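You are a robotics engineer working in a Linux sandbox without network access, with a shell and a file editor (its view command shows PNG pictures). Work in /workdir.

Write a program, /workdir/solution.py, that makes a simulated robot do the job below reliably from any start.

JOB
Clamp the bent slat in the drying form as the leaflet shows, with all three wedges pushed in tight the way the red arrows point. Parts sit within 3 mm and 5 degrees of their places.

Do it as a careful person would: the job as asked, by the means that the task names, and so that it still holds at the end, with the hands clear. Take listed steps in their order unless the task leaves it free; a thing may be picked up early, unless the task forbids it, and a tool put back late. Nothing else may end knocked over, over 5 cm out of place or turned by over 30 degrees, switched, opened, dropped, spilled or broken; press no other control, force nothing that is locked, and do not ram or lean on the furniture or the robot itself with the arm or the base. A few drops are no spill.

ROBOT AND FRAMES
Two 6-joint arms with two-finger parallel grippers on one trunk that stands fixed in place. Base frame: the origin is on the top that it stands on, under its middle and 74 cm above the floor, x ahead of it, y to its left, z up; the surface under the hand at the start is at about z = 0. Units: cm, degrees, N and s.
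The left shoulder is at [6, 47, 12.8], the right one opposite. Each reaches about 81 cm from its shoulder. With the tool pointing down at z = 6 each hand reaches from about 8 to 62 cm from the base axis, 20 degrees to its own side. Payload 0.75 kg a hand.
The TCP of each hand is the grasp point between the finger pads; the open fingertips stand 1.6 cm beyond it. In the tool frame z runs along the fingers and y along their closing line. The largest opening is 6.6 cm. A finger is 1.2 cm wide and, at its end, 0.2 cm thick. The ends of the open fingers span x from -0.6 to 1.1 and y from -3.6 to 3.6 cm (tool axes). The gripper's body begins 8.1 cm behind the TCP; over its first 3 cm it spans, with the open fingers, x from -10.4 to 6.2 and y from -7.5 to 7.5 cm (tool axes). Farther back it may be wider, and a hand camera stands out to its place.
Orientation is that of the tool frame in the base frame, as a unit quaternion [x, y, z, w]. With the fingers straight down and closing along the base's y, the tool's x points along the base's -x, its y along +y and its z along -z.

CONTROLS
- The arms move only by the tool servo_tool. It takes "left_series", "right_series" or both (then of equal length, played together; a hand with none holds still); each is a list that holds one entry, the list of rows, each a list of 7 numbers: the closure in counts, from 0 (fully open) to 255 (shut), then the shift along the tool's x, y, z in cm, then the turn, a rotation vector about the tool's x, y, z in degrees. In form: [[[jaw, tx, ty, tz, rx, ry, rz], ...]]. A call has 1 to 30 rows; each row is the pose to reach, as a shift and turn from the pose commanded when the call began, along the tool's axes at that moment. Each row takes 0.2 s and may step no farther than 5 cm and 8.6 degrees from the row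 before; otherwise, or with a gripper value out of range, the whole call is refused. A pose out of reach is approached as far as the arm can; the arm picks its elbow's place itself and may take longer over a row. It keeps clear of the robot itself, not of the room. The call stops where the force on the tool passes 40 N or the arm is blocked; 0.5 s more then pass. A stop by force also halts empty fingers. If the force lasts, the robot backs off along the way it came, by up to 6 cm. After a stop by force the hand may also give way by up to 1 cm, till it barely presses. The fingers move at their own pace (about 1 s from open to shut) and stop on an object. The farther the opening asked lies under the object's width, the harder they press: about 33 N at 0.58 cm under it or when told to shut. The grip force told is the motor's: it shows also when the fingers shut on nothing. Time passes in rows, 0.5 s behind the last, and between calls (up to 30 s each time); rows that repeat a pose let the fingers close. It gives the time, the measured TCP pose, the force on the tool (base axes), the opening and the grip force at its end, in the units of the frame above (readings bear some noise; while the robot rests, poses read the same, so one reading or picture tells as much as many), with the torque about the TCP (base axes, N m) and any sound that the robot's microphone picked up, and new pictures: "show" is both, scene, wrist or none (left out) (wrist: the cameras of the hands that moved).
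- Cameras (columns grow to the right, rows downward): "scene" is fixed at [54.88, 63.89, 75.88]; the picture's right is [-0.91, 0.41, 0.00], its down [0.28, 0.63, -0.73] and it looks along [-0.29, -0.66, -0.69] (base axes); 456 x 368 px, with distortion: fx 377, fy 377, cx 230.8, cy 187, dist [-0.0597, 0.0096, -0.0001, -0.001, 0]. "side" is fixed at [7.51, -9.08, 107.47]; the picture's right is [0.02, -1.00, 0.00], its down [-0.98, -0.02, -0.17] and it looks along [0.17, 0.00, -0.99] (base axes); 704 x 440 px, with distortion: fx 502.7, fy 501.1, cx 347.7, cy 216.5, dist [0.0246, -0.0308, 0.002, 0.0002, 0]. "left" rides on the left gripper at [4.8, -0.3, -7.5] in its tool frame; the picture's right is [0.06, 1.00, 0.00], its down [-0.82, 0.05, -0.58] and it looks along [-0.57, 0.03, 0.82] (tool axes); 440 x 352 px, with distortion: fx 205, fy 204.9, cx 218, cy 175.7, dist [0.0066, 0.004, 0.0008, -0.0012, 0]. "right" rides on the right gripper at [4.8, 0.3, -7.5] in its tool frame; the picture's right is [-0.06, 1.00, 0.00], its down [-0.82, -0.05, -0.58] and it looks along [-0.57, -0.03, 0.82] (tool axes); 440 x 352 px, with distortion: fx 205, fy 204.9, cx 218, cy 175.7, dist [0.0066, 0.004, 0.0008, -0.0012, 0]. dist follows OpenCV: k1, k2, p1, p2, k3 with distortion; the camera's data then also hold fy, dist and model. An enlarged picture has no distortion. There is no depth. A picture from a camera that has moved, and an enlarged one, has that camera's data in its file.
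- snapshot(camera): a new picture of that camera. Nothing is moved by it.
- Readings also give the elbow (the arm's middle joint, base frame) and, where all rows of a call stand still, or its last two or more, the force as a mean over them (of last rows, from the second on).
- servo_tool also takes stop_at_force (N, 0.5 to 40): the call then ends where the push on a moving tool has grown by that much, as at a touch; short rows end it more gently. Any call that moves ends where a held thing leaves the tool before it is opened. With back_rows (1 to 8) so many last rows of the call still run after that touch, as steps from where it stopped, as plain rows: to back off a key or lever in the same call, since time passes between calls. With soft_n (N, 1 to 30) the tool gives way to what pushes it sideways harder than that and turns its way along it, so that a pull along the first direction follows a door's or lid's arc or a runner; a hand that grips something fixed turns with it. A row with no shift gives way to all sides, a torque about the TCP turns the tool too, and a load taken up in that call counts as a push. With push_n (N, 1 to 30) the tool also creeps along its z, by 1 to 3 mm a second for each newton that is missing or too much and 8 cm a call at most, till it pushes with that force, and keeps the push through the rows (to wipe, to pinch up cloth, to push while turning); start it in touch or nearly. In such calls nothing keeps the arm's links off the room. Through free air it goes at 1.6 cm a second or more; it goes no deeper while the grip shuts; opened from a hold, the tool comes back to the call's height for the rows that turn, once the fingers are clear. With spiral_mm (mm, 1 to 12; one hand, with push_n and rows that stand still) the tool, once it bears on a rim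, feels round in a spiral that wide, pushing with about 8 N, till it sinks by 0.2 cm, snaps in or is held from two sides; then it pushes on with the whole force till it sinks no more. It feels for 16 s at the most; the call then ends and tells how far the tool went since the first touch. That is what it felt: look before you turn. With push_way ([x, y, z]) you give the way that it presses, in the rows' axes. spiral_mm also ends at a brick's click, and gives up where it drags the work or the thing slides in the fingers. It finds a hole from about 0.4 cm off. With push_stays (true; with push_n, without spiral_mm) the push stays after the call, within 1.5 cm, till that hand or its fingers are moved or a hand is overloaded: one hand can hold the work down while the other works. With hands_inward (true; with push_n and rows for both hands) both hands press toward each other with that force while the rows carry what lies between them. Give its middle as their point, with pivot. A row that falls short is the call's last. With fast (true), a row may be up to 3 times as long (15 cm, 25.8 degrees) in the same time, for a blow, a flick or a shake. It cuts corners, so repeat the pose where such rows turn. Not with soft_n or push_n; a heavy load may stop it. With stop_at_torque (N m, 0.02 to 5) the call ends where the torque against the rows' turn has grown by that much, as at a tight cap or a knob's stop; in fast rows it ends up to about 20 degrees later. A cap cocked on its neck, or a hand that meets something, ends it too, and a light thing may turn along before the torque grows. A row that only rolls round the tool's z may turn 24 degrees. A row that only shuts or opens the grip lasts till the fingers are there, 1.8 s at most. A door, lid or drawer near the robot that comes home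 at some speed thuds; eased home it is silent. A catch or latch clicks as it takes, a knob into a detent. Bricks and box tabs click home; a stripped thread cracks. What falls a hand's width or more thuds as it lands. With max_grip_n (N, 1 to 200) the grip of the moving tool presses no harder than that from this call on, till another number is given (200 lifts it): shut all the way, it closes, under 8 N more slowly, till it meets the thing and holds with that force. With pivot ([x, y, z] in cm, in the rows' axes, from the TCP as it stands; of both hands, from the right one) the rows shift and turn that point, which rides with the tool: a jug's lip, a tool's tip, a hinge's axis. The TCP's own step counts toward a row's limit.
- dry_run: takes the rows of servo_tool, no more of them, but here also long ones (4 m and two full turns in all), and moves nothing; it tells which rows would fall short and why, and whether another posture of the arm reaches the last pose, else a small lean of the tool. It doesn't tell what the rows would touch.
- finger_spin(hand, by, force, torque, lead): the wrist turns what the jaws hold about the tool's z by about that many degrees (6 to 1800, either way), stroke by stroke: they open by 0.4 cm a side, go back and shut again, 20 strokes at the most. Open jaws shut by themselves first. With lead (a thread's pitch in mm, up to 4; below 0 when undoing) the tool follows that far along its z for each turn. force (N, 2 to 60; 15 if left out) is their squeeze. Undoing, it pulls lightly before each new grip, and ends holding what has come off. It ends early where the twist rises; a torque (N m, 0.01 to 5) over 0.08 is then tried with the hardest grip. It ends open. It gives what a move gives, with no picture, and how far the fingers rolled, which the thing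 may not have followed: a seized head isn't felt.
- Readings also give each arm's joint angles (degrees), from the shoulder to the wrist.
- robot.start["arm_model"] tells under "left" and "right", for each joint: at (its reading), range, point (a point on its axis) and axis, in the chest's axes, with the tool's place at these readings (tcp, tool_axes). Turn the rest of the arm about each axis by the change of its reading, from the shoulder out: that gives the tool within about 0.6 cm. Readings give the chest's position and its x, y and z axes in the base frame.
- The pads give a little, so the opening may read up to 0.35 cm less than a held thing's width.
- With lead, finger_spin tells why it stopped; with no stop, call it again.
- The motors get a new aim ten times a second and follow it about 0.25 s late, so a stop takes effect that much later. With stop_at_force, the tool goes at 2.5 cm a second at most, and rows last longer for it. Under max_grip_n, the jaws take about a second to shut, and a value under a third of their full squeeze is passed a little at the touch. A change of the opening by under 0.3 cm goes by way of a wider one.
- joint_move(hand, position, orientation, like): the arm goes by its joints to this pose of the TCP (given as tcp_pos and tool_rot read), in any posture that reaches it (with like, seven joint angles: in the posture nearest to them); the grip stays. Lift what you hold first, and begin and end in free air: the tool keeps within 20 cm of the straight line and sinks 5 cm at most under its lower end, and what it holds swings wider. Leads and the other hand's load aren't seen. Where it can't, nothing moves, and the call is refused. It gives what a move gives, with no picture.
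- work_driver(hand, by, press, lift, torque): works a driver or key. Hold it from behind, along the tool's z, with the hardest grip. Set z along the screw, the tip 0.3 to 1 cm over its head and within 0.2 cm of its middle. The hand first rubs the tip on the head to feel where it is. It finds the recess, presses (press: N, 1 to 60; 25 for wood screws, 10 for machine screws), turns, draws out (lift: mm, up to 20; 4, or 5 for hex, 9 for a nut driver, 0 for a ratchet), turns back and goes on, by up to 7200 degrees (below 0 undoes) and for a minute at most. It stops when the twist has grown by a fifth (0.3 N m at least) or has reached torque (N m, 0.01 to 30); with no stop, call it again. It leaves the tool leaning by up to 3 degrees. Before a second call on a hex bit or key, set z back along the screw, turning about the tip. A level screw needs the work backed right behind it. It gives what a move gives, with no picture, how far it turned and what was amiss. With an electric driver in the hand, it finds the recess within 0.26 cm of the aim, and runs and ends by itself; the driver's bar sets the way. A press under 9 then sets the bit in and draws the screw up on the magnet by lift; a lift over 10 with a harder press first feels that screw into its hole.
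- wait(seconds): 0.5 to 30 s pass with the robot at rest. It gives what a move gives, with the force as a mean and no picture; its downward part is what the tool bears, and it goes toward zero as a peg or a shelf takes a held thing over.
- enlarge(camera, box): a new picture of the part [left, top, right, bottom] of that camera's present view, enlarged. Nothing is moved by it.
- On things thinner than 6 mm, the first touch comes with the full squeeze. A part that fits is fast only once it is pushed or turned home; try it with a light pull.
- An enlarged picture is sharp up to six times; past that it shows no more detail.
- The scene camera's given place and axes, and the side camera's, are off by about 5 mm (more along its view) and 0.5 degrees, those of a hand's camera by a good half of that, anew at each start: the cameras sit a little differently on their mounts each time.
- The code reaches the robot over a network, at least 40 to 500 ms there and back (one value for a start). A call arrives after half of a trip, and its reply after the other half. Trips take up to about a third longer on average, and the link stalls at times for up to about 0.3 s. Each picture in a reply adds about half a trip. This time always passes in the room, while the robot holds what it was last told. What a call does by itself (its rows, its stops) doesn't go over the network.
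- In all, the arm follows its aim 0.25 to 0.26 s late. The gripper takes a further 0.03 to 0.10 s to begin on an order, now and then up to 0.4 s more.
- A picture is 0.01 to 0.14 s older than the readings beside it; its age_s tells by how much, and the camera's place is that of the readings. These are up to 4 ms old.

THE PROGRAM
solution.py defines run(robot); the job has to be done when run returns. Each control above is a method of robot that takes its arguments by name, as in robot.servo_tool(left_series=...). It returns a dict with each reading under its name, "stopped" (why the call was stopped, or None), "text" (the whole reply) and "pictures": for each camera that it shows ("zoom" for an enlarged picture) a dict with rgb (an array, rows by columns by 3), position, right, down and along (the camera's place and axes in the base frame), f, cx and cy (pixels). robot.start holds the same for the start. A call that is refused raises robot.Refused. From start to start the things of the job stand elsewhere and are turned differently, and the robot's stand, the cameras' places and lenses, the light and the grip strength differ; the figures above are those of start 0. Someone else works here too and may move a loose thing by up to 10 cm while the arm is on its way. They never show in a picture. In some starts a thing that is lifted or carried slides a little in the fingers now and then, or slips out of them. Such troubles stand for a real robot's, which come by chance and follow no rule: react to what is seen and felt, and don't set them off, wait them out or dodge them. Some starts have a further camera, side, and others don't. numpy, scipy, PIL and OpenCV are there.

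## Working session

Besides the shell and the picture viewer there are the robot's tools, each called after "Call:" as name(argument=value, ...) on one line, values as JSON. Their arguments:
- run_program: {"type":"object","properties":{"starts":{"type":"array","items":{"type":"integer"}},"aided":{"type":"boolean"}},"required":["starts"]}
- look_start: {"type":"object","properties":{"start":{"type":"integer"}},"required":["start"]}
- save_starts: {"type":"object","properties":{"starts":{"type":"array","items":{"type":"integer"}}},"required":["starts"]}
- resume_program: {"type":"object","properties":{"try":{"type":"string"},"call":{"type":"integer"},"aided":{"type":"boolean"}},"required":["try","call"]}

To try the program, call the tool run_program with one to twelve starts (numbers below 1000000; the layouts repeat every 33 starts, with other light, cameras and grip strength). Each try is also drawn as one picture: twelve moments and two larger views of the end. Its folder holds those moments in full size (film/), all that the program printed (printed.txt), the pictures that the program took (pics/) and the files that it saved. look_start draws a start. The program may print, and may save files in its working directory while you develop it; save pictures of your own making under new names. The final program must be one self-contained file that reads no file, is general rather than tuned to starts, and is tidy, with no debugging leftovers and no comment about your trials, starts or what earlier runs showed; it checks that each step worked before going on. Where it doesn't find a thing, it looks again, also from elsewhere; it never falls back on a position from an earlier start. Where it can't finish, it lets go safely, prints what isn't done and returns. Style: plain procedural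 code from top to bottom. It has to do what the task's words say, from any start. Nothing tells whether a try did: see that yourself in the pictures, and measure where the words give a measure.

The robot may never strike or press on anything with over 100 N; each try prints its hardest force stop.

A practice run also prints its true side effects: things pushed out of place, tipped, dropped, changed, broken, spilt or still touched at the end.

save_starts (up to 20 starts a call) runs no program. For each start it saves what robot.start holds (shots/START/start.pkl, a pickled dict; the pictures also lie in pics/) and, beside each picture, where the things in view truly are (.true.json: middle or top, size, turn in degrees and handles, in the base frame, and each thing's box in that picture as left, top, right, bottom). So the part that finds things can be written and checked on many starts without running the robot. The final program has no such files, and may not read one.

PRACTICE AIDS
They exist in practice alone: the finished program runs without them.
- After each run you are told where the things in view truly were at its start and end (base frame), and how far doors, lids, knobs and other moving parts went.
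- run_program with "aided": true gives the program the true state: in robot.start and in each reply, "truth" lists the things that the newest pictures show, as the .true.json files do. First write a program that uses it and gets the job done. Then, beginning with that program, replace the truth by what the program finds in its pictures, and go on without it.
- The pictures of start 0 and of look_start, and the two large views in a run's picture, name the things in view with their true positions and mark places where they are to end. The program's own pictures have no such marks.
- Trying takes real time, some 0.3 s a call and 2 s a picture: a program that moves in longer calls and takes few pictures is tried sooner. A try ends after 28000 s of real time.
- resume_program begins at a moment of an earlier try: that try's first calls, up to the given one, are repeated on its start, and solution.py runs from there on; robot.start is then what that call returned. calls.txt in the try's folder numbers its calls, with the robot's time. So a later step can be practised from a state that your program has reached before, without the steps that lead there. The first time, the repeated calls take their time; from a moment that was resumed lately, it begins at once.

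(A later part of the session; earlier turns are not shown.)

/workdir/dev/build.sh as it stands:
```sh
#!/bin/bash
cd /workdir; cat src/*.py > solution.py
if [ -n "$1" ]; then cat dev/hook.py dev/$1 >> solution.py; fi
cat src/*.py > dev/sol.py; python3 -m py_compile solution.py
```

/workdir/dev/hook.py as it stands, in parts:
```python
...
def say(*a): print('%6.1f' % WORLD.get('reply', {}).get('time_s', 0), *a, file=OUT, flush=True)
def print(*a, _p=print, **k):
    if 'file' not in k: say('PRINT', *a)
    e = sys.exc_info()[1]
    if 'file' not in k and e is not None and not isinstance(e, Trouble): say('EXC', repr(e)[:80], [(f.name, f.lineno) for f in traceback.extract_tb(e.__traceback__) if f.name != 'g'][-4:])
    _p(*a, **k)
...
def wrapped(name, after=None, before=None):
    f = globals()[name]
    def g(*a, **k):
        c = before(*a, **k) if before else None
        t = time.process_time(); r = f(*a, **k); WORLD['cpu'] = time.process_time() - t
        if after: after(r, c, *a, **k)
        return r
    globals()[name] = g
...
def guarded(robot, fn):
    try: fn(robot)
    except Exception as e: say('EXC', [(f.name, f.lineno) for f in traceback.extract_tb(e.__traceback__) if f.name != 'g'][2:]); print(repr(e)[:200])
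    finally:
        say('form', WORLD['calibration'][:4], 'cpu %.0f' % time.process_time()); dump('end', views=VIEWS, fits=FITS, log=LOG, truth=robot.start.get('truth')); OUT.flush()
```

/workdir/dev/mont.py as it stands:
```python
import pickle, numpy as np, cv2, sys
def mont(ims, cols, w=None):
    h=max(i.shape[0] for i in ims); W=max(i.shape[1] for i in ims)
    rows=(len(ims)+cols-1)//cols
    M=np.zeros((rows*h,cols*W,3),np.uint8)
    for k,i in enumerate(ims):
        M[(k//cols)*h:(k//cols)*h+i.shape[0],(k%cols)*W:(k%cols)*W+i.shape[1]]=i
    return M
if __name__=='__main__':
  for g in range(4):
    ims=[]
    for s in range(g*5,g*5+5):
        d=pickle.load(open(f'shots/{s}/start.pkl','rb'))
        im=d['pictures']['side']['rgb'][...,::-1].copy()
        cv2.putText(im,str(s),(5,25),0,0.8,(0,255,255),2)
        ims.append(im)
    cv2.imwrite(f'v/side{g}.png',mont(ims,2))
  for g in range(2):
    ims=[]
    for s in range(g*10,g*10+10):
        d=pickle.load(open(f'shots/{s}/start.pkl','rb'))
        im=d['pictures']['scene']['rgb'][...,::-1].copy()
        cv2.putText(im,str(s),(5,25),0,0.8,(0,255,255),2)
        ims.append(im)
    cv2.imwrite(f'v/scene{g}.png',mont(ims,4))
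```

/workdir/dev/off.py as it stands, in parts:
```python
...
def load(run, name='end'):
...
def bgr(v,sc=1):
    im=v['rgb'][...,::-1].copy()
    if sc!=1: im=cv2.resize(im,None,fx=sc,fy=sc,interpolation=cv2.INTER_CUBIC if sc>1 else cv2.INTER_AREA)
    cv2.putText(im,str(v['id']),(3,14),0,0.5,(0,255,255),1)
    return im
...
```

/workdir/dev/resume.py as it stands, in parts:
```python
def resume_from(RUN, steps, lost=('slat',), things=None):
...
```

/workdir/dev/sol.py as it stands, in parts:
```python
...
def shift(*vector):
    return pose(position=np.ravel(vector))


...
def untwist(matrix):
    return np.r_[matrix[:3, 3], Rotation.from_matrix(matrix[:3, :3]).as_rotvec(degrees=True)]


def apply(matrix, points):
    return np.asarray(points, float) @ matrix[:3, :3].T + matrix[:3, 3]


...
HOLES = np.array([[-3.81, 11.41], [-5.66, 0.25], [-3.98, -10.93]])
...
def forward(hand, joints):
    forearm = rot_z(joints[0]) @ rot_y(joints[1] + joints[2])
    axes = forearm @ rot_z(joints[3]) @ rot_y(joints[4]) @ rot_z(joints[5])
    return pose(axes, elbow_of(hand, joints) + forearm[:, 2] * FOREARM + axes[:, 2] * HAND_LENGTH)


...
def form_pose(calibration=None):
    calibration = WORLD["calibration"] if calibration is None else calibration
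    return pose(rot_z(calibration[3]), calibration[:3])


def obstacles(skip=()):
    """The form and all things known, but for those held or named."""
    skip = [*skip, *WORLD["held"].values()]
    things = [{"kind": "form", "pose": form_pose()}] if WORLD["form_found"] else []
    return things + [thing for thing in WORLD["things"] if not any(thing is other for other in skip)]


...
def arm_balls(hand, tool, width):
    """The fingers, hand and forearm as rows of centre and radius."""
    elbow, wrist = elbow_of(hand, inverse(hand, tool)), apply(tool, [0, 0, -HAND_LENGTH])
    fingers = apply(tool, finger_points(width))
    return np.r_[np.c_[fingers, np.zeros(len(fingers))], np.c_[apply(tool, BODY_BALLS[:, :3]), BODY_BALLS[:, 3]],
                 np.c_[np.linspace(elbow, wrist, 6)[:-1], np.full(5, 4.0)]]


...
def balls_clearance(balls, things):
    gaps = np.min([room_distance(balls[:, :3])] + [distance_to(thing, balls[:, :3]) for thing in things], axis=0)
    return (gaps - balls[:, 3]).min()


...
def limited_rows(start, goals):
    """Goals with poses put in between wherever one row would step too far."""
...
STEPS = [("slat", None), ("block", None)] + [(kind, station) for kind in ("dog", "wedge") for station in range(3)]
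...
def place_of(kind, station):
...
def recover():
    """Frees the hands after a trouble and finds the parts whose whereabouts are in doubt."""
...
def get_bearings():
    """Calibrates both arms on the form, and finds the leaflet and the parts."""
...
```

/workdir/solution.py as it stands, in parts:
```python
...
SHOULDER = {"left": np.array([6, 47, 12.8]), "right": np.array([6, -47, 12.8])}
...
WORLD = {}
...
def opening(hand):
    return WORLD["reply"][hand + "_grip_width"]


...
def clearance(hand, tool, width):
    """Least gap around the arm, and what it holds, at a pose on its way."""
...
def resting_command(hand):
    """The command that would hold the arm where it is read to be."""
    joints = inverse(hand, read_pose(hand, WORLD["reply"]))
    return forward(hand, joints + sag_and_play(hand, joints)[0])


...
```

```bash
cd /workdir && cat dev/t_trunk.py; echo ----; cat dev/t_trunk2.py; echo ----; cat runs/047_start110/printed.txt; sed -n 500,520p runs/047_start110/calls.txt | tr '\n' '|'; wc -l runs/047_start110/calls.txt; cat dev/o.sh
```

```text
resume_from('048_start110', 8, lost=())
_b = begin
def begin(robot):
    _b(robot)
    w = occupant('wedge', 2); w['pose'] = pose(rot_z(-58), (-7, -5, 2.1)); w['lost'] = True
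job = run
def run(robot): guarded(robot, job)
----
def resume_from(RUN, steps, lost=('slat',), things=None):
    global begin, get_bearings, STEPS
    d = pickle.load(open(f'/workdir/runs/{RUN}/end.pkl', 'rb')); b = begin
    def begin(robot):
        start = robot.start
        class R:
            Refused = robot.Refused
            def __getattr__(self, n): return getattr(robot, n)
        r = R(); r.start = {**d['views'][0][2], 'pictures': {h: p for h, p, _ in d['views'][:2]}}
        b(r); WORLD['robot'] = robot; WORLD['reply'] = robot.wait(seconds=0.5)
        for k in ('calibration', 'covariance', 'things', 'wall', 'form_found', 'table_colours'): WORLD[k] = d['W'][k]
        for h in SHOULDER: WORLD['arms'][h]['command'] = resting_command(h)
        for t in WORLD['things']:
            t['lost'] = t['kind'] in lost
    def get_bearings(): pass
    STEPS = STEPS[:steps]
def truth_of(name):
    r = WORLD['robot'].snapshot(camera='scene')
    return [(t['centre'], t['yaw'], t['tilt']) for t in r.get('truth', []) if name in t['name']]
resume_from('048_start110', 8, lost=())
_b = begin
def begin(robot):
    _b(robot)
    w = occupant('wedge', 2); w['pose'] = pose(rot_z(-58), (-8.5, -5.3, 2.1)); w['lost'] = True
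job = run
def run(robot): guarded(robot, job)
----
trouble: the right arm finds no clear way
trouble: the left arm finds no clear way
trouble: the right arm finds no clear way
trouble: the right arm finds no clear way
trouble: the right arm finds no clear way
trouble: the right arm finds no clear way
not done: slat, block, dog 1, dog 2, dog 3, wedge 1, wedge 2, wedge 3
500 871.9 s enlarge|501 874.9 s servo_tool|502 879.0 s servo_tool|503 879.3 s snapshot|504 879.7 s enlarge|505 881.9 s servo_tool|506 883.9 s servo_tool|507 884.2 s snapshot|508 885.9 s servo_tool|509 891.0 s servo_tool|510 891.2 s snapshot|511 900.0 s servo_tool|512 903.7 s servo_tool|513 904.0 s snapshot|514 904.4 s enlarge|515 906.5 s servo_tool|516 908.3 s servo_tool|517 908.5 s snapshot|518 909.0 s enlarge|519 910.2 s servo_tool|520 911.2 s servo_tool|659 runs/047_start110/calls.txt
#!/bin/bash
# o.sh run [from-time] : shows a run's log
d=$(ls -d /workdir/runs/$1* | tail -1); awk -v t=${2:-0} -v u=${3:-99999} '$1>=t && $1<=u' $d/out.txt | cut -c1-${W:-200}
```

```bash
cd /workdir && cat > dev/t_trunk3.py <<'E'
_b = begin
def begin(robot):
    pictures = {h: robot.snapshot(camera=h)['pictures'][h] for h in SHOULDER}
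    class R:
        start = {**robot.wait(seconds=0.5), 'pictures': pictures}
    _b(R); WORLD['robot'] = robot
    for h in SHOULDER: WORLD['arms'][h]['command'] = resting_command(h)
wrapped('plan_way', lambda r, c, hand, goal: min(norm(t[:2, 3]) for t in r) < 22 and say('  way', hand, len(r), 'rows, to', goal[:3, 3], 'least clearance %.1f' % min(clearance(hand, t, max(opening(hand), WORLD['arms'][hand]['jaw'])) for t in r), 'cpu %.1f' % WORLD['cpu']))
job = run
def run(robot): guarded(robot, job)
E
dev/build.sh t_trunk3.py && echo built
```

```text
built
```

Call:
resume_program(try="047_start110", call=510, aided=true)

```text
start 110: the program ran to its end; ended at 1059 s after 90 calls; force stops 0; side effects: none; picture: runs/053_start110/film.png
truly, at the start (base frame, cm): bent slat middle [35.8, 23.0, 2.6], turned 177.0 degrees; curved clamping block middle [31.9, 35.7, 1.5], turned -176.0 degrees; bench dog middle [45.8, -35.7, 3.8], turned -110.0 degrees; wedge middle [-1.1, -10.9, 2.1], turned 122.0 degrees; bench dog middle [42.4, -29.6, 3.8], turned 98.0 degrees; wedge middle [28.7, -35.4, 2.1], turned -4.0 degrees; bench dog middle [37.3, -37.4, 3.8], turned -72.0 degrees; wedge middle [20.1, -38.1, 2.1], turned 167.0 degrees; leaflet middle [48.3, -4.3, 13.3], turned -83.0 degrees; dog stand middle [25.0, -25.0, 1.3], turned -90.0 degrees
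truly, at the end (base frame, cm): bent slat middle [26.5, -1.7, 5.4], turned -90.0 degrees; curved clamping block middle [25.0, -1.5, 4.3], turned -90.0 degrees; bench dog middle [21.1, 9.9, 4.6], turned -146.0 degrees; wedge middle [-8.5, -5.3, 2.1], turned 122.0 degrees; bench dog middle [21.0, -12.4, 4.6], turned 13.0 degrees; wedge middle [23.1, 9.3, 4.9], turned -114.0 degrees; bench dog middle [19.3, -1.2, 4.6], turned -124.0 degrees; wedge middle [21.4, -1.3, 4.9], turned -96.0 degrees; dog stand middle [25.0, -25.0, 1.3], turned -90.0 degrees; round peg middle [37.0, 64.0, 2.3], turned -90.0 degrees; narrow slat middle [29.7, 64.7, 1.0], turned -3.0 degrees; wide splat middle [21.2, 64.7, 1.0], turned -1.0 degrees; peg stand middle [37.0, 66.5, 0.9], turned -90.0 degrees; round peg middle [37.0, 69.0, 2.3], turned -90.0 degrees; narrow slat middle [12.5, 64.7, 1.0], turned 2.0 degrees
trouble: the right arm can't be calibrated on the form
trouble: the right arm can't be calibrated on the form
trouble: the right arm can't be calibrated on the form
trouble: the right arm can't be calibrated on the form
not done: slat, block, dog 1, dog 2, dog 3, wedge 1, wedge 2, wedge 3
```

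```bash
cd /workdir && cat > dev/t_bear.py <<'E'
def job(robot):
    begin(robot); recover(); get_bearings()
def run(robot): guarded(robot, job)
E
dev/build.sh t_bear.py && echo built
```

```text
built
```

Call:
run_program(starts=[110], aided=true)

```text
start 110: the program ran to its end; ended at 84 s after 44 calls; force stops 0; side effects: none; picture: runs/054_start110/film.png
truly, at the start (base frame, cm): bent slat middle [35.8, 23.0, 2.6], turned 177.0 degrees; curved clamping block middle [31.9, 35.7, 1.5], turned -176.0 degrees; bench dog middle [45.8, -35.7, 3.8], turned -110.0 degrees; wedge middle [-1.1, -10.9, 2.1], turned 122.0 degrees; bench dog middle [42.4, -29.6, 3.8], turned 98.0 degrees; wedge middle [28.7, -35.4, 2.1], turned -4.0 degrees; bench dog middle [37.3, -37.4, 3.8], turned -72.0 degrees; wedge middle [20.1, -38.1, 2.1], turned 167.0 degrees; leaflet middle [48.3, -4.3, 13.3], turned -83.0 degrees; dog stand middle [25.0, -25.0, 1.3], turned -90.0 degrees
truly, at the end (base frame, cm): bent slat middle [35.8, 23.0, 2.6], turned 177.0 degrees; curved clamping block middle [31.9, 35.7, 1.5], turned -176.0 degrees; bench dog middle [45.8, -35.7, 3.8], turned -110.0 degrees; wedge middle [-1.1, -10.9, 2.1], turned 122.0 degrees; bench dog middle [42.4, -29.6, 3.8], turned 98.0 degrees; wedge middle [28.7, -35.4, 2.1], turned -4.0 degrees; bench dog middle [37.3, -37.4, 3.8], turned -72.0 degrees; wedge middle [20.1, -38.1, 2.1], turned 167.0 degrees; dog stand middle [25.0, -25.0, 1.3], turned -90.0 degrees; leaflet middle [48.3, -4.3, 13.3], turned -83.0 degrees
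```

```bash
cd /workdir && cat dev/resume.py > dev/t_trunk3.py && cat >> dev/t_trunk3.py <<'E'

resume_from('054_start110', 8, lost=())
_b = begin
def begin(robot):
    _b(robot)
    things = [t for t in WORLD['things'] if t['kind'] in ('leaflet', 'stand')]
    far = next(t for t in WORLD['things'] if t['kind'] == 'wedge' and t['pose'][0, 3] < 5)
    for kind, station in STEPS:
        if (kind, station) != ('wedge', int(np.argmin(HOLES[:, 1]))):
            things.append({'kind': kind, 'pose': form_pose() @ place_of(kind, station), 'loose': 0.5, 'trust': 1})
    WORLD['things'] = things + [far]
wrapped('plan_way', lambda r, c, hand, goal: min(norm(t[:2, 3]) for t in r) < 22 and say('  way', hand, len(r), 'rows, to', goal[:3, 3], 'least clearance %.1f' % min(clearance(hand, t, max(opening(hand), WORLD['arms'][hand]['jaw'])) for t in r), 'cpu %.1f' % WORLD['cpu']))
job = run
def run(robot): guarded(robot, job)
E
grep -n "^HOLES\|^STATIONS" src/*.py; dev/o.sh 054 | grep search; dev/build.sh t_trunk3.py && echo built
```

```text
src/10_geometry.py:90:STATIONS = (17.9, 0.0, -17.9)
src/10_geometry.py:91:HOLES = np.array([[-3.81, 11.41], [-5.66, 0.25], [-3.98, -10.93]])
  83.2   search stand [2, 6, 7, 8] ['[ 25.17 -25.12   1.3 ] yaw -180.0 tilt 0.4 t0.70'] cpu 0.8
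  83.2   search slat [2, 6, 7, 8] ['[36.15 24.41  2.71] yaw -92.9 tilt 0.2 t0.70'] cpu 0.5
  83.2   search block [2, 6, 7, 8] ['[32.04 37.25  1.51] yaw -85.9 tilt 0.8 t0.68'] cpu 1.6
  83.2   search wedge [2, 6, 7, 8] ['[ 20.36 -38.16   2.1 ] yaw -12.8 tilt 0.3 t0.72', '[ 28.91 -35.48   2.13] yaw 176.7 tilt 0.2 t0.72', '[ -1.1  -10.78   1.88] yaw -57.0 tilt 0.3 t0.70'] cpu 1.1
  83.2   search dog [2, 6, 7, 8] ['[ 46.04 -35.85   3.67] yaw 35.4 tilt 0.6 t0.62', '[ 37.53 -37.43   3.7 ] yaw 136.2 tilt 0.4 t0.61', '[ 42.64 -29.7    3.69] yaw 22.5 tilt 0.6 t0.58'] cpu 2.0
built
```

Call:
resume_program(try="047_start110", call=510, aided=true)

```text
start 110: the program ran to its end; ended at 1367 s after 309 calls; force stops 0; side effects: none; picture: runs/055_start110/film.png
truly, at the start (base frame, cm): bent slat middle [35.8, 23.0, 2.6], turned 177.0 degrees; curved clamping block middle [31.9, 35.7, 1.5], turned -176.0 degrees; bench dog middle [45.8, -35.7, 3.8], turned -110.0 degrees; wedge middle [-1.1, -10.9, 2.1], turned 122.0 degrees; bench dog middle [42.4, -29.6, 3.8], turned 98.0 degrees; wedge middle [28.7, -35.4, 2.1], turned -4.0 degrees; bench dog middle [37.3, -37.4, 3.8], turned -72.0 degrees; wedge middle [20.1, -38.1, 2.1], turned 167.0 degrees; leaflet middle [48.3, -4.3, 13.3], turned -83.0 degrees; dog stand middle [25.0, -25.0, 1.3], turned -90.0 degrees
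truly, at the end (base frame, cm): bent slat middle [26.5, -1.7, 5.4], turned -90.0 degrees; curved clamping block middle [25.0, -1.5, 4.3], turned -90.0 degrees; bench dog middle [21.1, 9.9, 4.6], turned -146.0 degrees; wedge middle [-8.9, -6.1, 0.9], turned 127.0 degrees; bench dog middle [21.0, -12.4, 4.6], turned 13.0 degrees; wedge middle [23.1, 9.2, 4.9], turned -113.0 degrees; bench dog middle [19.3, -1.2, 4.6], turned -124.0 degrees; wedge middle [21.4, -1.3, 4.9], turned -96.0 degrees; dog stand middle [25.0, -25.0, 1.3], turned -90.0 degrees
trouble: the wedge isn't in the fingers as it should be
trouble: row 1 steps farther than a row can; nothing moved
trouble: the left arm doesn't get to where it was sent
the command stays as estimated: it found no way there; nothing moved
trouble: the left arm doesn't get to where it was sent
the command stays as estimated: it found no way there; nothing moved
the command stays as estimated: it found no way there; nothing moved
the command stays as estimated: it found no way there; nothing moved
the command stays as estimated: it found no way there; nothing moved
trouble: the left arm doesn't get to where it was sent
the command stays as estimated: it found no way there; nothing moved
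the command stays as estimated: it found no way there; nothing moved
the command stays as estimated: it found no way there; nothing moved
the command stays as estimated: it found no way there; nothing moved
trouble: the left arm doesn't get to where it was sent
the command stays as estimated: it found no way there; nothing moved
the command stays as estimated: it found no way there; nothing moved
the command stays as estimated: it found no way there; nothing moved
the command stays as estimated: it found no way there; nothing moved
trouble: the left arm doesn't get to where it was sent
the command stays as estimated: it found no way there; nothing moved
the command stays as estimated: it found no way there; nothing moved
the command stays as estimated: it found no way there; nothing moved
the command stays as estimated: it found no way there; nothing moved
the left arm isn't parked: the left arm doesn't get to where it was sent
not done: slat, block, dog 1, dog 2, dog 3, wedge 1, wedge 2, wedge 3
```

```bash
cd /workdir && dev/build.sh && W=230 dev/o.sh 055 | grep -v "form v\|lies\|offset" | tail -90
```

```text
1216.5 STEP dog 0
1218.7   way left 6 rows, to [20.32 10.66 16.02] least clearance 3.0 cpu 0.0
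1220.8  ERROR dog 0 [ 0.02  0.   -0.06  0.27  0.23  0.  ]
1220.8 STEP dog 1
1223.3   way left 20 rows, to [20.65  0.53 15.89] least clearance 3.0 cpu 0.0
1228.1  ERROR dog 1 [-0.05  0.05 -0.19  0.11  0.09 -0.  ]
1228.1 STEP dog 2
1230.7   way left 29 rows, to [20.3  -7.41 14.85] least clearance 3.0 cpu 0.1
1237.5  ERROR dog 2 [ 0.01 -0.12 -0.09  0.14  0.06 -0.  ]
1237.5 STEP wedge 0
1240.0   way left 12 rows, to [20.72  9.79 15.84] least clearance 3.0 cpu 0.0
1245.8   way left 8 rows, to [16.84  9.99 14.4 ] least clearance 3.0 cpu 0.0
1248.2  EXCESS 0 -0.071
1248.2 STEP wedge 1
1250.5   way left 7 rows, to [16.34 -0.97 15.15] least clearance 3.0 cpu 0.0
1255.3   way left 5 rows, to [18.34 -1.75 15.71] least clearance 3.0 cpu 0.0
1257.1  EXCESS 1 0.024
1257.1 STEP wedge 2
1257.1   plan wedge [-8.45 -6.09  1.  ] cost inf None None True cpu 0.2
1257.1   plan wedge [-8.45 -6.09  1.  ] cost 45.7 left 39 False cpu 5.4
1257.1  PICK wedge left [-10.08  -4.06   1.87] yaw -58.6 tilt 40.9 -> [34.84 28.84  1.74] yaw -135.0 tilt 40.3
1265.2   way left 67 rows, to [-11.89  -2.17   7.64] least clearance 1.5 cpu 3.9
1294.6     feel left beyond 0 left [ 0.08  0.01 -0.16] F [0.3, -0.5, 2.3]
1299.9  pick wedge True opening 4.1
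1299.9   way left 75 rows, to [34.79 28.79  6.24] least clearance 0.5 cpu 1.9
1304.9 PRINT trouble: row 1 steps farther than a row can; nothing moved
1304.9 EXC Refused('row 1 steps farther than a row can; nothing moved') [('drive', 511), ('send', 470), ('call', 67), ('_answer', 53)]
1306.2   way left 5 rows, to [-10.17  -3.99   6.03] least clearance 0.4 cpu 0.4
1308.4    in hand v[71] share 1.00 n 76 change [-0.06 -0.03  0.11  0.35 -3.55 -0.29] opening 4.1
1317.1     feel left beyond 0.25 left [-0.01 -0.13 -0.02] F [1.4, 3.2, 3.0]
1317.1  let go left [ 0.1   0.01  0.09 -0.3  -0.18  0.39] F [1.4, 3.2, 3.0]
1327.2   way left 43 rows, to [-16.89   0.93  18.88] least clearance 1.5 cpu 0.3
1337.8   way left 30 rows, to [30. 42. 28.] least clearance 2.3 cpu 0.5
1341.0   way left 30 rows, to [30. 42. 28.] least clearance 2.3 cpu 0.6
1343.7 PRINT trouble: the left arm doesn't get to where it was sent
1343.7 STEP slat None
1344.8   way left 30 rows, to [30. 42. 28.] least clearance 2.3 cpu 0.5
1347.3   way left 30 rows, to [30. 42. 28.] least clearance 2.3 cpu 0.5
1348.8 PRINT the command stays as estimated: it found no way there; nothing moved
1348.8 EXC Refused('it found no way there; nothing moved') [('get_in_step', 491), ('call', 67), ('_answer', 53)]
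1348.8 PRINT trouble: the left arm doesn't get to where it was sent
1348.8 STEP slat None
1348.8 PRINT the command stays as estimated: it found no way there; nothing moved
1348.8 EXC Refused('it found no way there; nothing moved') [('get_in_step', 491), ('call', 67), ('_answer', 53)]
1348.8   way left 30 rows, to [30. 42. 28.] least clearance 2.3 cpu 0.5
1350.9 PRINT the command stays as estimated: it found no way there; nothing moved
1350.9 EXC Refused('it found no way there; nothing moved') [('get_in_step', 491), ('call', 67), ('_answer', 53)]
1350.9 PRINT the command stays as estimated: it found no way there; nothing moved
1350.9 EXC Refused('it found no way there; nothing moved') [('get_in_step', 491), ('call', 67), ('_answer', 53)]
1350.9   way left 30 rows, to [30. 42. 28.] least clearance 2.3 cpu 0.7
1353.2 PRINT the command stays as estimated: it found no way there; nothing moved
1353.2 EXC Refused('it found no way there; nothing moved') [('get_in_step', 491), ('call', 67), ('_answer', 53)]
1353.2 PRINT trouble: the left arm doesn't get to where it was sent
1353.2 STEP slat None
1353.2 PRINT the command stays as estimated: it found no way there; nothing moved
1353.2 EXC Refused('it found no way there; nothing moved') [('get_in_step', 491), ('call', 67), ('_answer', 53)]
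1353.2   way left 30 rows, to [30. 42. 28.] least clearance 2.3 cpu 0.7
1355.5 PRINT the command stays as estimated: it found no way there; nothing moved
1355.5 EXC Refused('it found no way there; nothing moved') [('get_in_step', 491), ('call', 67), ('_answer', 53)]
1355.5 PRINT the command stays as estimated: it found no way there; nothing moved
1355.5 EXC Refused('it found no way there; nothing moved') [('get_in_step', 491), ('call', 67), ('_answer', 53)]
1355.5   way left 30 rows, to [30. 42. 28.] least clearance 2.3 cpu 0.7
1357.8 PRINT the command stays as estimated: it found no way there; nothing moved
1357.8 EXC Refused('it found no way there; nothing moved') [('get_in_step', 491), ('call', 67), ('_answer', 53)]
1357.8 PRINT trouble: the left arm doesn't get to where it was sent
1357.8 STEP slat None
1357.8 PRINT the command stays as estimated: it found no way there; nothing moved
1357.8 EXC Refused('it found no way there; nothing moved') [('get_in_step', 491), ('call', 67), ('_answer', 53)]
1357.8   way left 30 rows, to [30. 42. 28.] least clearance 2.3 cpu 0.6
1360.1 PRINT the command stays as estimated: it found no way there; nothing moved
1360.1 EXC Refused('it found no way there; nothing moved') [('get_in_step', 491), ('call', 67), ('_answer', 53)]
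1360.1 PRINT the command stays as estimated: it found no way there; nothing moved
1360.1 EXC Refused('it found no way there; nothing moved') [('get_in_step', 491), ('call', 67), ('_answer', 53)]
1360.1   way left 30 rows, to [30. 42. 28.] least clearance 2.3 cpu 0.6
1362.3 PRINT the command stays as estimated: it found no way there; nothing moved
1362.3 EXC Refused('it found no way there; nothing moved') [('get_in_step', 491), ('call', 67), ('_answer', 53)]
1362.3 PRINT trouble: the left arm doesn't get to where it was sent
1362.3 PRINT the command stays as estimated: it found no way there; nothing moved
1362.3 EXC Refused('it found no way there; nothing moved') [('get_in_step', 491), ('call', 67), ('_answer', 53)]
1362.3   way left 30 rows, to [30. 42. 28.] least clearance 2.3 cpu 0.5
1364.5 PRINT the command stays as estimated: it found no way there; nothing moved
1364.5 EXC Refused('it found no way there; nothing moved') [('get_in_step', 491), ('call', 67), ('_answer', 53)]
1364.5 PRINT the command stays as estimated: it found no way there; nothing moved
1364.5 EXC Refused('it found no way there; nothing moved') [('get_in_step', 491), ('call', 67), ('_answer', 53)]
1364.5   way left 30 rows, to [30. 42. 28.] least clearance 2.3 cpu 0.5
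1366.6 PRINT the command stays as estimated: it found no way there; nothing moved
1366.6 EXC Refused('it found no way there; nothing moved') [('get_in_step', 491), ('call', 67), ('_answer', 53)]
1366.6 PRINT the left arm isn't parked: the left arm doesn't get to where it was sent
1366.6 PRINT not done: slat, block, dog 1, dog 2, dog 3, wedge 1, wedge 2, wedge 3
1366.6 form [25.19 -1.65 -0.03 -0.03] cpu 40
```

View /workdir/runs/055_start110/film.png

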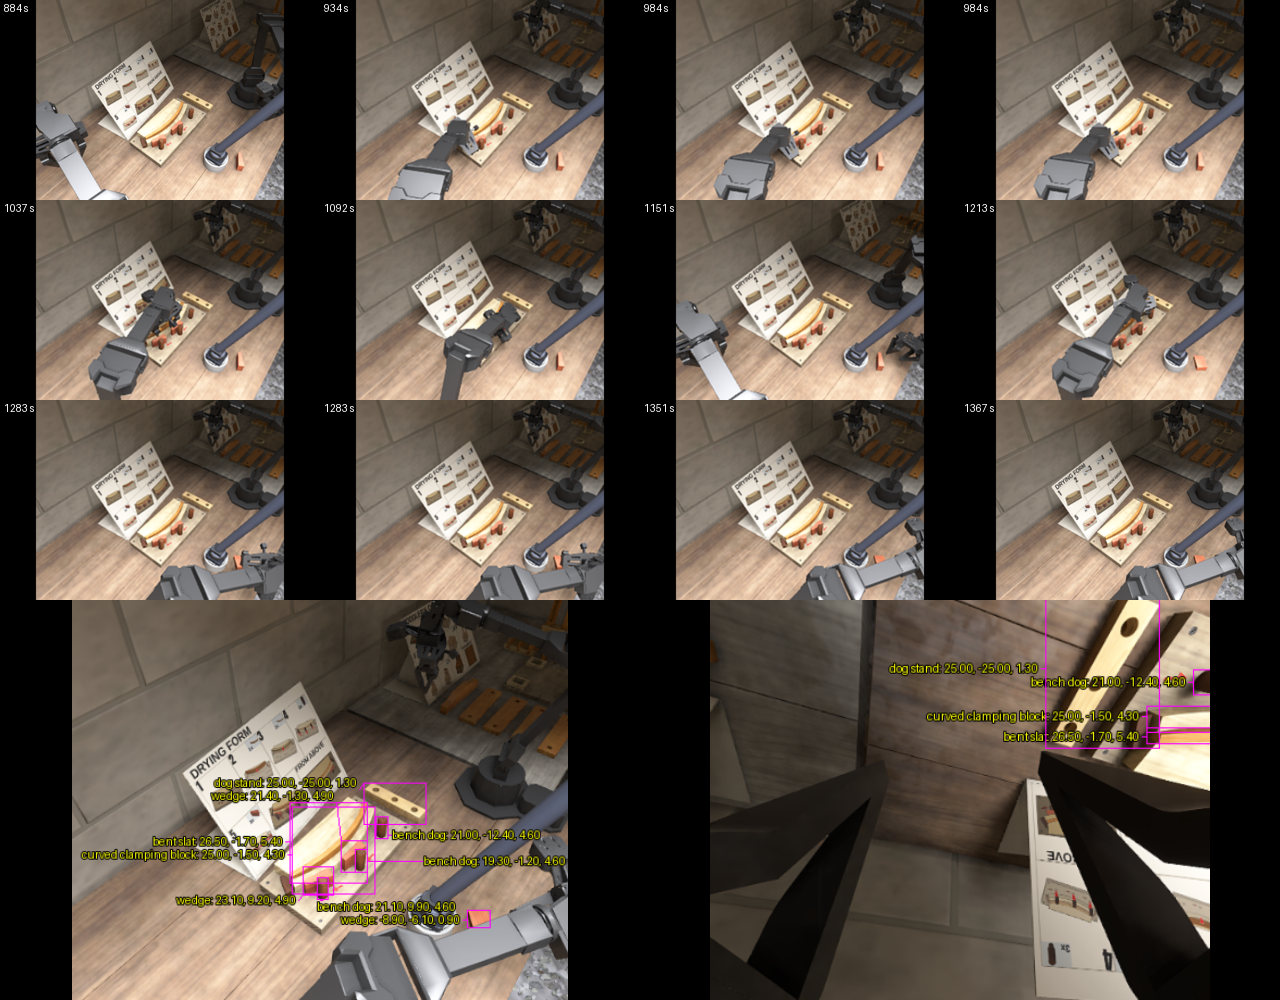

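```bash
cd /workdir && W=230 dev/o.sh 055 1110 1200 | grep -v "form v\|offset"; echo ...; W=230 dev/o.sh 055 1257 1342; python3 - <<'E'
import sys; sys.path.insert(0,'dev')
from off import *
d,vs=load('055_start110')
for e in d['log']:
    if 1299<e['t']<1349:
        h=e['hand']; tp=forward(h,e['read'])
        print('%.1f'%e['t'],h,'n',len(e['path']),'goal',e['path'][-1].round(0),'read',e['read'].round(0),'tcp',tp[:3,3].round(1),e['ok'])
E
```

```text
1110.4    lies wedge True v[33] share 1.00 n 86  change [ 0.02 -0.02  0.   -0.26  0.01  0.34]
1110.4    lies dog True v[33] share 1.00 n 76  change [ 0.04  0.01  0.01  0.01  0.05 -0.03]
1110.4  EXCESS 0 -0.067
1110.4 STEP wedge 1
1112.8   way left 7 rows, to [16.35 -0.96 15.2 ] least clearance 3.0 cpu 0.0
1115.0    lies wedge True v[35] share 0.99 n 87  change [-0.01  0.01 -0.07 -0.2   0.    0.02]
1115.0    lies dog True v[35] share 1.00 n 81  change [ 0.1  -0.09  0.    0.2  -0.26  0.13]
1117.5   way left 5 rows, to [18.32 -1.74 15.75] least clearance 3.0 cpu 0.0
1119.4    lies wedge True v[37] share 0.99 n 86  change [ 0.    0.   -0.02  0.01  0.01 -0.31]
1119.4    lies dog True v[37] share 1.00 n 80  change [-0.03  0.01  0.01 -0.04  0.11  0.51]
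1119.4  EXCESS 1 0.025
1119.4 STEP wedge 2
1119.4   plan wedge [ -1.1  -10.78   1.88] cost 3.5 right 8 True cpu 0.3
1119.4  PICK wedge right [ -1.59 -10.01   4.4 ] yaw 122.9 tilt 16.1 -> [ 23.83 -14.49   7.34] yaw -77.8 tilt 16.0
1119.4   way left 18 rows, to [30. 42. 28.] least clearance 3.0 cpu 0.0
1126.5   way right 18 rows, to [ -0.97 -10.93  10.2 ] least clearance 2.0 cpu 0.0
1131.0    lies wedge False v[39] share 0.06 n 3 ['0.07', '0.06', '0.07', '0.02', '0.06'] change [ 0.  0. -0.  0.  0.  0.]
1133.5   way right 6 rows, to [  0.59 -12.21  21.84] least clearance 2.2 cpu 0.0
1137.3   way right 21 rows, to [ -6.5  -20.13  18.88] least clearance 3.0 cpu 0.0
1142.3   search wedge [40, 41] ['[-8.28 -5.52  2.39] yaw -58.4 tilt 3.2 t0.49'] cpu 2.0
1142.3  pick wedge False opening 6.57
1142.3   plan wedge [-8.28 -5.52  2.39] cost 8.1 right 19 True cpu 0.5
1142.3  PICK wedge right [-9.74 -4.15  5.05] yaw -58.4 tilt 29.9 -> [ 24.07 -15.61   7.5 ] yaw 102.2 tilt 0.0
1146.7   way right 15 rows, to [-12.42  -5.99  10.73] least clearance 3.0 cpu 0.0
1150.5    lies wedge True v[43] share 0.99 n 102  change [-0.01  0.06 -0.26  1.42 -3.78 -0.31]
1155.0    lies wedge True v[45] share 1.00 n 98  change [-0.02  0.01 -0.02 -0.63  0.21 -0.24]
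1160.6     feel right beyond 0 left [-0.02  0.09  0.01] F [-0.9, 0.8, 2.0]
1162.2 PRINT trouble: the wedge isn't in the fingers as it should be
1164.7   way right 2 rows, to [-9.85 -3.86  9.12] least clearance 0.9 cpu 0.0
1165.9    in hand v[47] share 0.84 n 46 change [-0.29  0.03  0.46 -0.47 22.89  2.48] opening 2.29
1177.0     feel right beyond 0.25 left [-0.06 -0.03 -0.04] F [-1.3, -0.3, 5.4]
1177.0  let go right [-0.02 -0.06 -0.01  0.05  0.34  0.49] F [-1.3, -0.3, 5.4]
1186.4   way right 11 rows, to [ -2.17 -14.37  18.88] least clearance 2.7 cpu 0.0
1191.3   way right 29 rows, to [-17.71  -8.72  18.88] least clearance 3.0 cpu 0.4
1198.4   search wedge [48, 49] ['[-8.45 -6.09  1.  ] yaw -52.7 tilt 83.8 t0.52'] cpu 2.0
1198.4 STEP slat None
1198.4   way right 25 rows, to [ 30. -42.  28.] least clearance 3.0 cpu 0.0
...
1257.1    form v[64] share 0.99 n 211 [-0.    0.03 -0.05  0.05  0.02  0.1 ]
1257.1    lies wedge True v[65] share 0.99 n 86  change [ 0.01  0.03 -0.    0.04  0.01 -0.33]
1257.1    lies dog True v[65] share 1.00 n 80  change [-0.04  0.03  0.01 -0.05  0.14  0.46]
1257.1   offset 1 -0.060 left w [-0.01  0.01 -0.11 -0.1  -0.01 -0.22] d [ 0.05  0.02 -0.17  0.08  0.26] view -80
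1257.1  EXCESS 1 0.024
1257.1 STEP wedge 2
1257.1   plan wedge [-8.45 -6.09  1.  ] cost inf None None True cpu 0.2
1257.1   plan wedge [-8.45 -6.09  1.  ] cost 45.7 left 39 False cpu 5.4
1257.1  PICK wedge left [-10.08  -4.06   1.87] yaw -58.6 tilt 40.9 -> [34.84 28.84  1.74] yaw -135.0 tilt 40.3
1265.2   way left 67 rows, to [-11.89  -2.17   7.64] least clearance 1.5 cpu 3.9
1284.9    lies wedge True v[67] share 1.00 n 100  change [-0.17 -0.3   0.12 -5.77  0.08  0.06]
1289.0    lies wedge True v[69] share 1.00 n 100  change [ 0.03 -0.04 -0.   -0.28  0.14  0.04]
1294.6     feel left beyond 0 left [ 0.08  0.01 -0.16] F [0.3, -0.5, 2.3]
1299.9  pick wedge True opening 4.1
1299.9   way left 75 rows, to [34.79 28.79  6.24] least clearance 0.5 cpu 1.9
1304.9 PRINT trouble: row 1 steps farther than a row can; nothing moved
1304.9 EXC Refused('row 1 steps farther than a row can; nothing moved') [('drive', 511), ('send', 470), ('call', 67), ('_answer', 53)]
1306.2   way left 5 rows, to [-10.17  -3.99   6.03] least clearance 0.4 cpu 0.4
1308.4    in hand v[71] share 1.00 n 76 change [-0.06 -0.03  0.11  0.35 -3.55 -0.29] opening 4.1
1308.4    form v[70] share 0.00 n 0 [0. 0. 0. 0. 0. 0.]
1317.1     feel left beyond 0.25 left [-0.01 -0.13 -0.02] F [1.4, 3.2, 3.0]
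1317.1  let go left [ 0.1   0.01  0.09 -0.3  -0.18  0.39] F [1.4, 3.2, 3.0]
1327.2   way left 43 rows, to [-16.89   0.93  18.88] least clearance 1.5 cpu 0.3
1337.8   way left 30 rows, to [30. 42. 28.] least clearance 2.3 cpu 0.5
1341.0   way left 30 rows, to [30. 42. 28.] least clearance 2.3 cpu 0.6
1299.9 left n 5 goal [-121.   30.   87.   49.   55.   87.] read [-121.   32.   87.   49.   55.   87.] tcp [-9.9 -3.7  5.1] True
1308.4 left n 5 goal [-121.   31.   87.   48.   56.   88.] read [-121.   31.   87.   48.   56.   88.] tcp [-10.   -3.7   6.1] True
1310.6 left n 2 goal [-122.   31.   89.   53.   56.   83.] read [-122.   31.   89.   53.   56.   84.] tcp [-9.9 -3.6  6.1] True
1312.4 left n 5 goal [-122.   34.   90.   56.   53.   78.] read [-122.   35.   90.   55.   53.   79.] tcp [-9.9 -3.7  2.9] True
1313.6 left n 2 goal [-122.   35.   90.   57.   52.   77.] read [-122.   35.   90.   56.   52.   78.] tcp [-9.9 -3.7  2.5] True
1314.8 left n 2 goal [-122.   35.   90.   57.   52.   77.] read [-122.   35.   90.   56.   52.   78.] tcp [-9.8 -3.6  2.1] True
1316.0 left n 2 goal [-122.   35.   90.   58.   52.   76.] read [-122.   36.   91.   58.   52.   76.] tcp [-9.9 -3.8  1.9] True
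1317.1 left n 2 goal [-122.   36.   90.   58.   52.   76.] read [-122.   36.   90.   58.   52.   76.] tcp [-9.9 -3.8  1.7] True
1319.6 left n 3 goal [-122.   36.   90.   58.   52.   76.] read [-122.   36.   90.   58.   52.   76.] tcp [-9.9 -3.8  1.7] True
1322.0 left n 8 goal [-125.   27.   92.   54.   57.   80.] read [-125.   29.   92.   54.   57.   79.] tcp [-11.6  -1.6   6.8] True
1324.6 left n 9 goal [-125.   22.   87.   50.   63.   88.] read [-125.   24.   88.   50.   63.   88.] tcp [-11.5  -1.6  12.6] True
1326.2 left n 3 goal [-125.   22.   87.   50.   63.   88.] read [-125.   24.   88.   50.   63.   88.] tcp [-11.6  -1.5  12.7] False
1337.8 left n 43 goal [-124.   30.   55.   20.   92.  -81.] read [-124.   30.   56.   20.   92.  -81.] tcp [-16.6   1.1  18.8] True
1340.0 left n 30 goal [-12. -21. 101.   0. 100.  10.] read [-124.   30.   56.   20.   93.  -81.] tcp [-16.6   1.2  19. ] False
1342.7 left n 30 goal [-12. -21. 101.   0. 100.  10.] read [-124.   30.   55.   20.   93.  -81.] tcp [-16.6   1.2  19.1] False
1346.3 left n 30 goal [-12. -21. 101.   0. 100.  10.] read [-124.   30.   55.   20.   93.  -81.] tcp [-16.6   1.2  19.1] False
1348.8 left n 30 goal [-12. -21. 101.   0. 100.  10.] read [-124.   30.   56.   20.   93.  -81.] tcp [-16.6   1.2  19.1] False
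```

```bash
cd /workdir && awk '$2>1296 && $2<1344' runs/055_start110/calls.txt | tr '\n' '|'; echo; awk '$2>1140 && $2<1180' runs/055_start110/calls.txt | tr '\n' '|'; python3 - <<'E'
import sys; sys.path.insert(0,'dev')
from off import *
d,vs=load('055_start110')
e=[e for e in d['log'] if 1339.5<e['t']<1340.5][0]
for q in e['path'][:30:2]:
    T=forward('left',q); print(q.round(0),T[:3,3].round(1),'wrist',apply(T,[0,0,-20]).round(0),'clear %.1f'%balls_clearance(arm_balls('left',T,6.6),obstacles()))
ims=[bgr(vs[k]) for k in (42,44,45,46,47,48)]
ims=[cv2.resize(i,(440,352)) for i in ims]
cv2.imwrite('/tmp/m110.png',np.vstack([np.hstack(ims[:3]),np.hstack(ims[3:])]))
E
```

```text
764 1296.5 s servo_tool|765 1298.1 s servo_tool|766 1299.9 s servo_tool|767 1304.9 s servo_tool|768 1306.2 s joint_move|769 1308.4 s servo_tool|770 1308.8 s snapshot|771 1309.2 s enlarge|772 1310.6 s servo_tool|773 1312.4 s servo_tool|774 1313.6 s servo_tool|775 1314.8 s servo_tool|776 1316.0 s servo_tool|777 1317.1 s servo_tool|778 1319.6 s servo_tool|779 1322.0 s servo_tool|780 1324.6 s servo_tool|781 1326.2 s servo_tool|782 1327.2 s joint_move|783 1334.4 s servo_tool|784 1337.8 s servo_tool|785 1338.1 s snapshot|786 1340.0 s servo_tool|787 1341.0 s joint_move|788 1342.7 s servo_tool|789 1343.7 s joint_move|
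677 1142.3 s servo_tool|678 1142.6 s snapshot|679 1146.7 s servo_tool|680 1150.5 s servo_tool|681 1150.8 s snapshot|682 1151.2 s enlarge|683 1153.2 s servo_tool|684 1155.0 s servo_tool|685 1155.3 s snapshot|686 1155.7 s enlarge|687 1157.0 s servo_tool|688 1158.2 s servo_tool|689 1159.4 s servo_tool|690 1160.6 s servo_tool|691 1162.2 s servo_tool|692 1164.7 s servo_tool|693 1165.9 s servo_tool|694 1166.2 s snapshot|695 1166.5 s enlarge|696 1169.1 s servo_tool|697 1171.0 s servo_tool|698 1172.2 s servo_tool|699 1173.3 s servo_tool|700 1174.7 s servo_tool|701 1175.9 s servo_tool|702 1177.0 s servo_tool|703 1178.6 s servo_tool|[-124.   29.   55.   20.   93.  -81.] [-16.5   1.1  20.6] wrist [-22.   6.  39.] clear 3.0
[-124.   28.   52.   20.   96.  -80.] [-16.1   1.7  23.5] wrist [-21.   7.  42.] clear 3.0
[-124.   29.   44.   21.  104.  -77.] [-15.9   2.2  26. ] wrist [-21.   7.  45.] clear 3.0
[-124.   31.   37.   17.  111.  -81.] [-16.5   3.8  27.7] wrist [-21.   7.  47.] clear 2.8
[-124.   31.   37.    8.  113.  -92.] [-18.7   5.8  27.1] wrist [-21.   7.  47.] clear 3.0
[-123.   23.   49.    0.  107. -101.] [-18.9   8.4  27.8] wrist [-19.   9.  48.] clear 3.0
[-118.    5.   75.    0.   99.  -96.] [-12.2  13.1  27.5] wrist [-12.  13.  48.] clear 3.0
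[-111.   -9.   92.    0.   97.  -89.] [-5.3 18.  27.3] wrist [-5. 18. 47.] clear 3.0
[-100.  -21.  103.    0.   98.  -78.] [ 1.7 23.  27.3] wrist [ 2. 23. 47.] clear 3.0
[-83. -30. 109.   0. 101. -61.] [ 8.3 27.7 27.4] wrist [ 8. 28. 47.] clear 3.0
[-61. -34. 112.   0. 103. -39.] [14.3 32.  27.5] wrist [14. 32. 48.] clear 3.0
[-40. -33. 110.   0. 103. -18.] [20.  35.4 27.9] wrist [20. 35. 48.] clear 3.0
[-25. -29. 107.   0. 102.  -3.] [24.5 38.5 28.2] wrist [24. 39. 48.] clear 3.0
[-16. -24. 103.   0. 101.   6.] [27.7 40.8 28.3] wrist [28. 41. 48.] clear 3.0
[-12. -22. 101.   0. 100.  10.] [29.5 42.  28.4] wrist [29. 42. 48.] clear 3.0
```

View /tmp/m110.png

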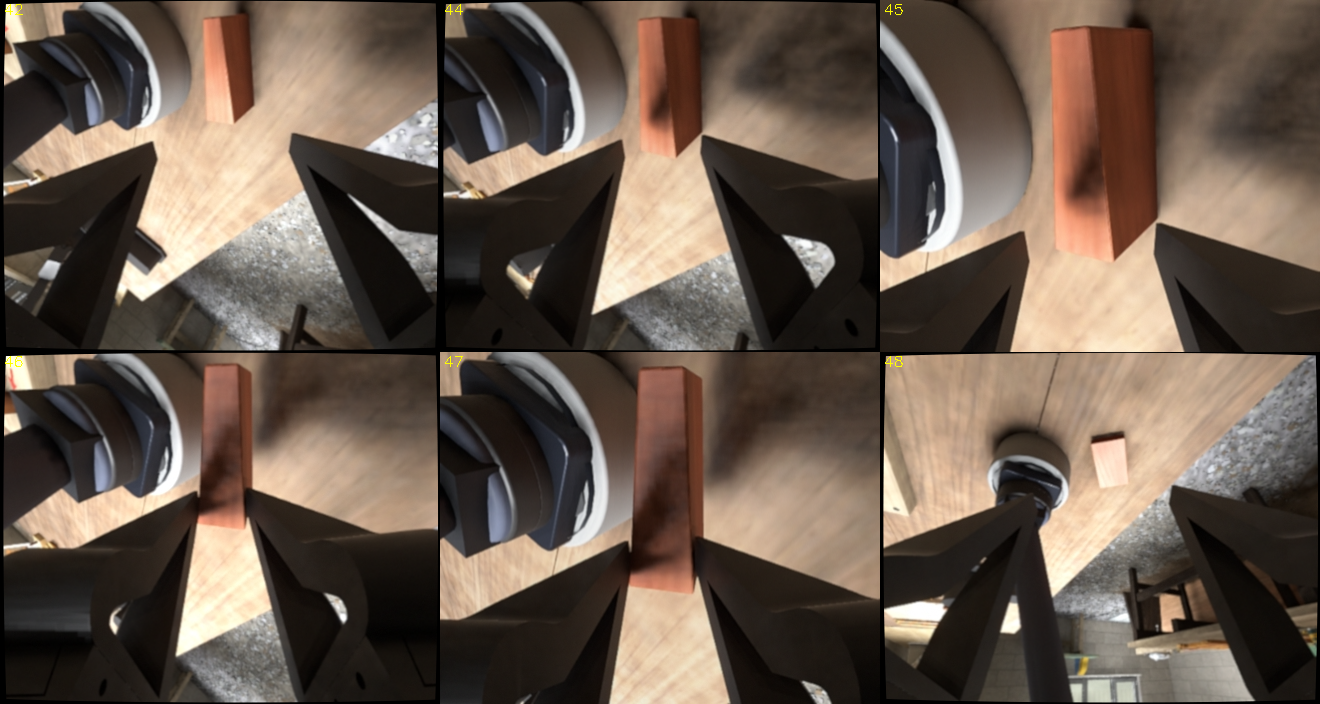

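```bash
cd /workdir && cat > dev/t_stuck.py <<'E'
def job(robot):
    d = pickle.load(open('/workdir/runs/055_start110/end.pkl', 'rb'))
    WORLD.update(d['W']); WORLD.update(robot=robot, reply=robot.wait(seconds=0.5), held={})
    e = [e for e in d['log'] if 1339.5 < e['t'] < 1340.5][0]
    cmd = forward('left', e['before'][0]); WORLD['arms']['left'].update(command=cmd, in_step=True, jaw=6.6)
    say(WORLD['reply']['left_joint angles'], robot.wait(seconds=0.5)['left_elbow'])
    goals = limited_rows(cmd, [forward('left', q) for q in e['path']])[:30]
    rows = [[0, *map(float, untwist(inv(cmd) @ g))] for g in goals]
    for n in (1, 3, 30):
        say('DRY', n, robot.dry_run(left_series=[rows[:n]])['text'][:900])
    for name, step in (('up', (0, 0, 4)), ('back', (-4, 0, 0)), ('left', (0, 4, 0)), ('down', (0, 0, -4)), ('fwd', (4, 0, 0)), ('right', (0, -4, 0))):
        say('DRY', name, robot.dry_run(left_series=[[[0, *map(float, untwist(inv(cmd) @ shift(*step) @ cmd))]]])['text'][:400])
    say('SERVO', robot.servo_tool(left_series=[rows])['text'][:1500])
def run(robot): guarded(robot, job)
E
dev/build.sh t_stuck.py && echo built
```

```text
built
```

Call:
resume_program(try="055_start110", call=785, aided=true)

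```text
start 110: the program ran to its end; ended at 1348 s after 12 calls; force stops 0; side effects: none; picture: runs/056_start110/film.png
truly, at the start (base frame, cm): bent slat middle [35.8, 23.0, 2.6], turned 177.0 degrees; curved clamping block middle [31.9, 35.7, 1.5], turned -176.0 degrees; bench dog middle [45.8, -35.7, 3.8], turned -110.0 degrees; wedge middle [-1.1, -10.9, 2.1], turned 122.0 degrees; bench dog middle [42.4, -29.6, 3.8], turned 98.0 degrees; wedge middle [28.7, -35.4, 2.1], turned -4.0 degrees; bench dog middle [37.3, -37.4, 3.8], turned -72.0 degrees; wedge middle [20.1, -38.1, 2.1], turned 167.0 degrees; leaflet middle [48.3, -4.3, 13.3], turned -83.0 degrees; dog stand middle [25.0, -25.0, 1.3], turned -90.0 degrees
truly, at the end (base frame, cm): bent slat middle [26.5, -1.7, 5.4], turned -90.0 degrees; curved clamping block middle [25.0, -1.5, 4.3], turned -90.0 degrees; bench dog middle [21.1, 9.9, 4.6], turned -146.0 degrees; wedge middle [-11.8, -2.2, 0.9], turned 180.0 degrees; bench dog middle [21.0, -12.4, 4.6], turned 13.0 degrees; wedge middle [23.1, 9.2, 4.9], turned -113.0 degrees; bench dog middle [19.3, -1.2, 4.6], turned -124.0 degrees; wedge middle [21.4, -1.3, 4.9], turned -96.0 degrees; dog stand middle [25.0, -25.0, 1.3], turned -90.0 degrees
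```

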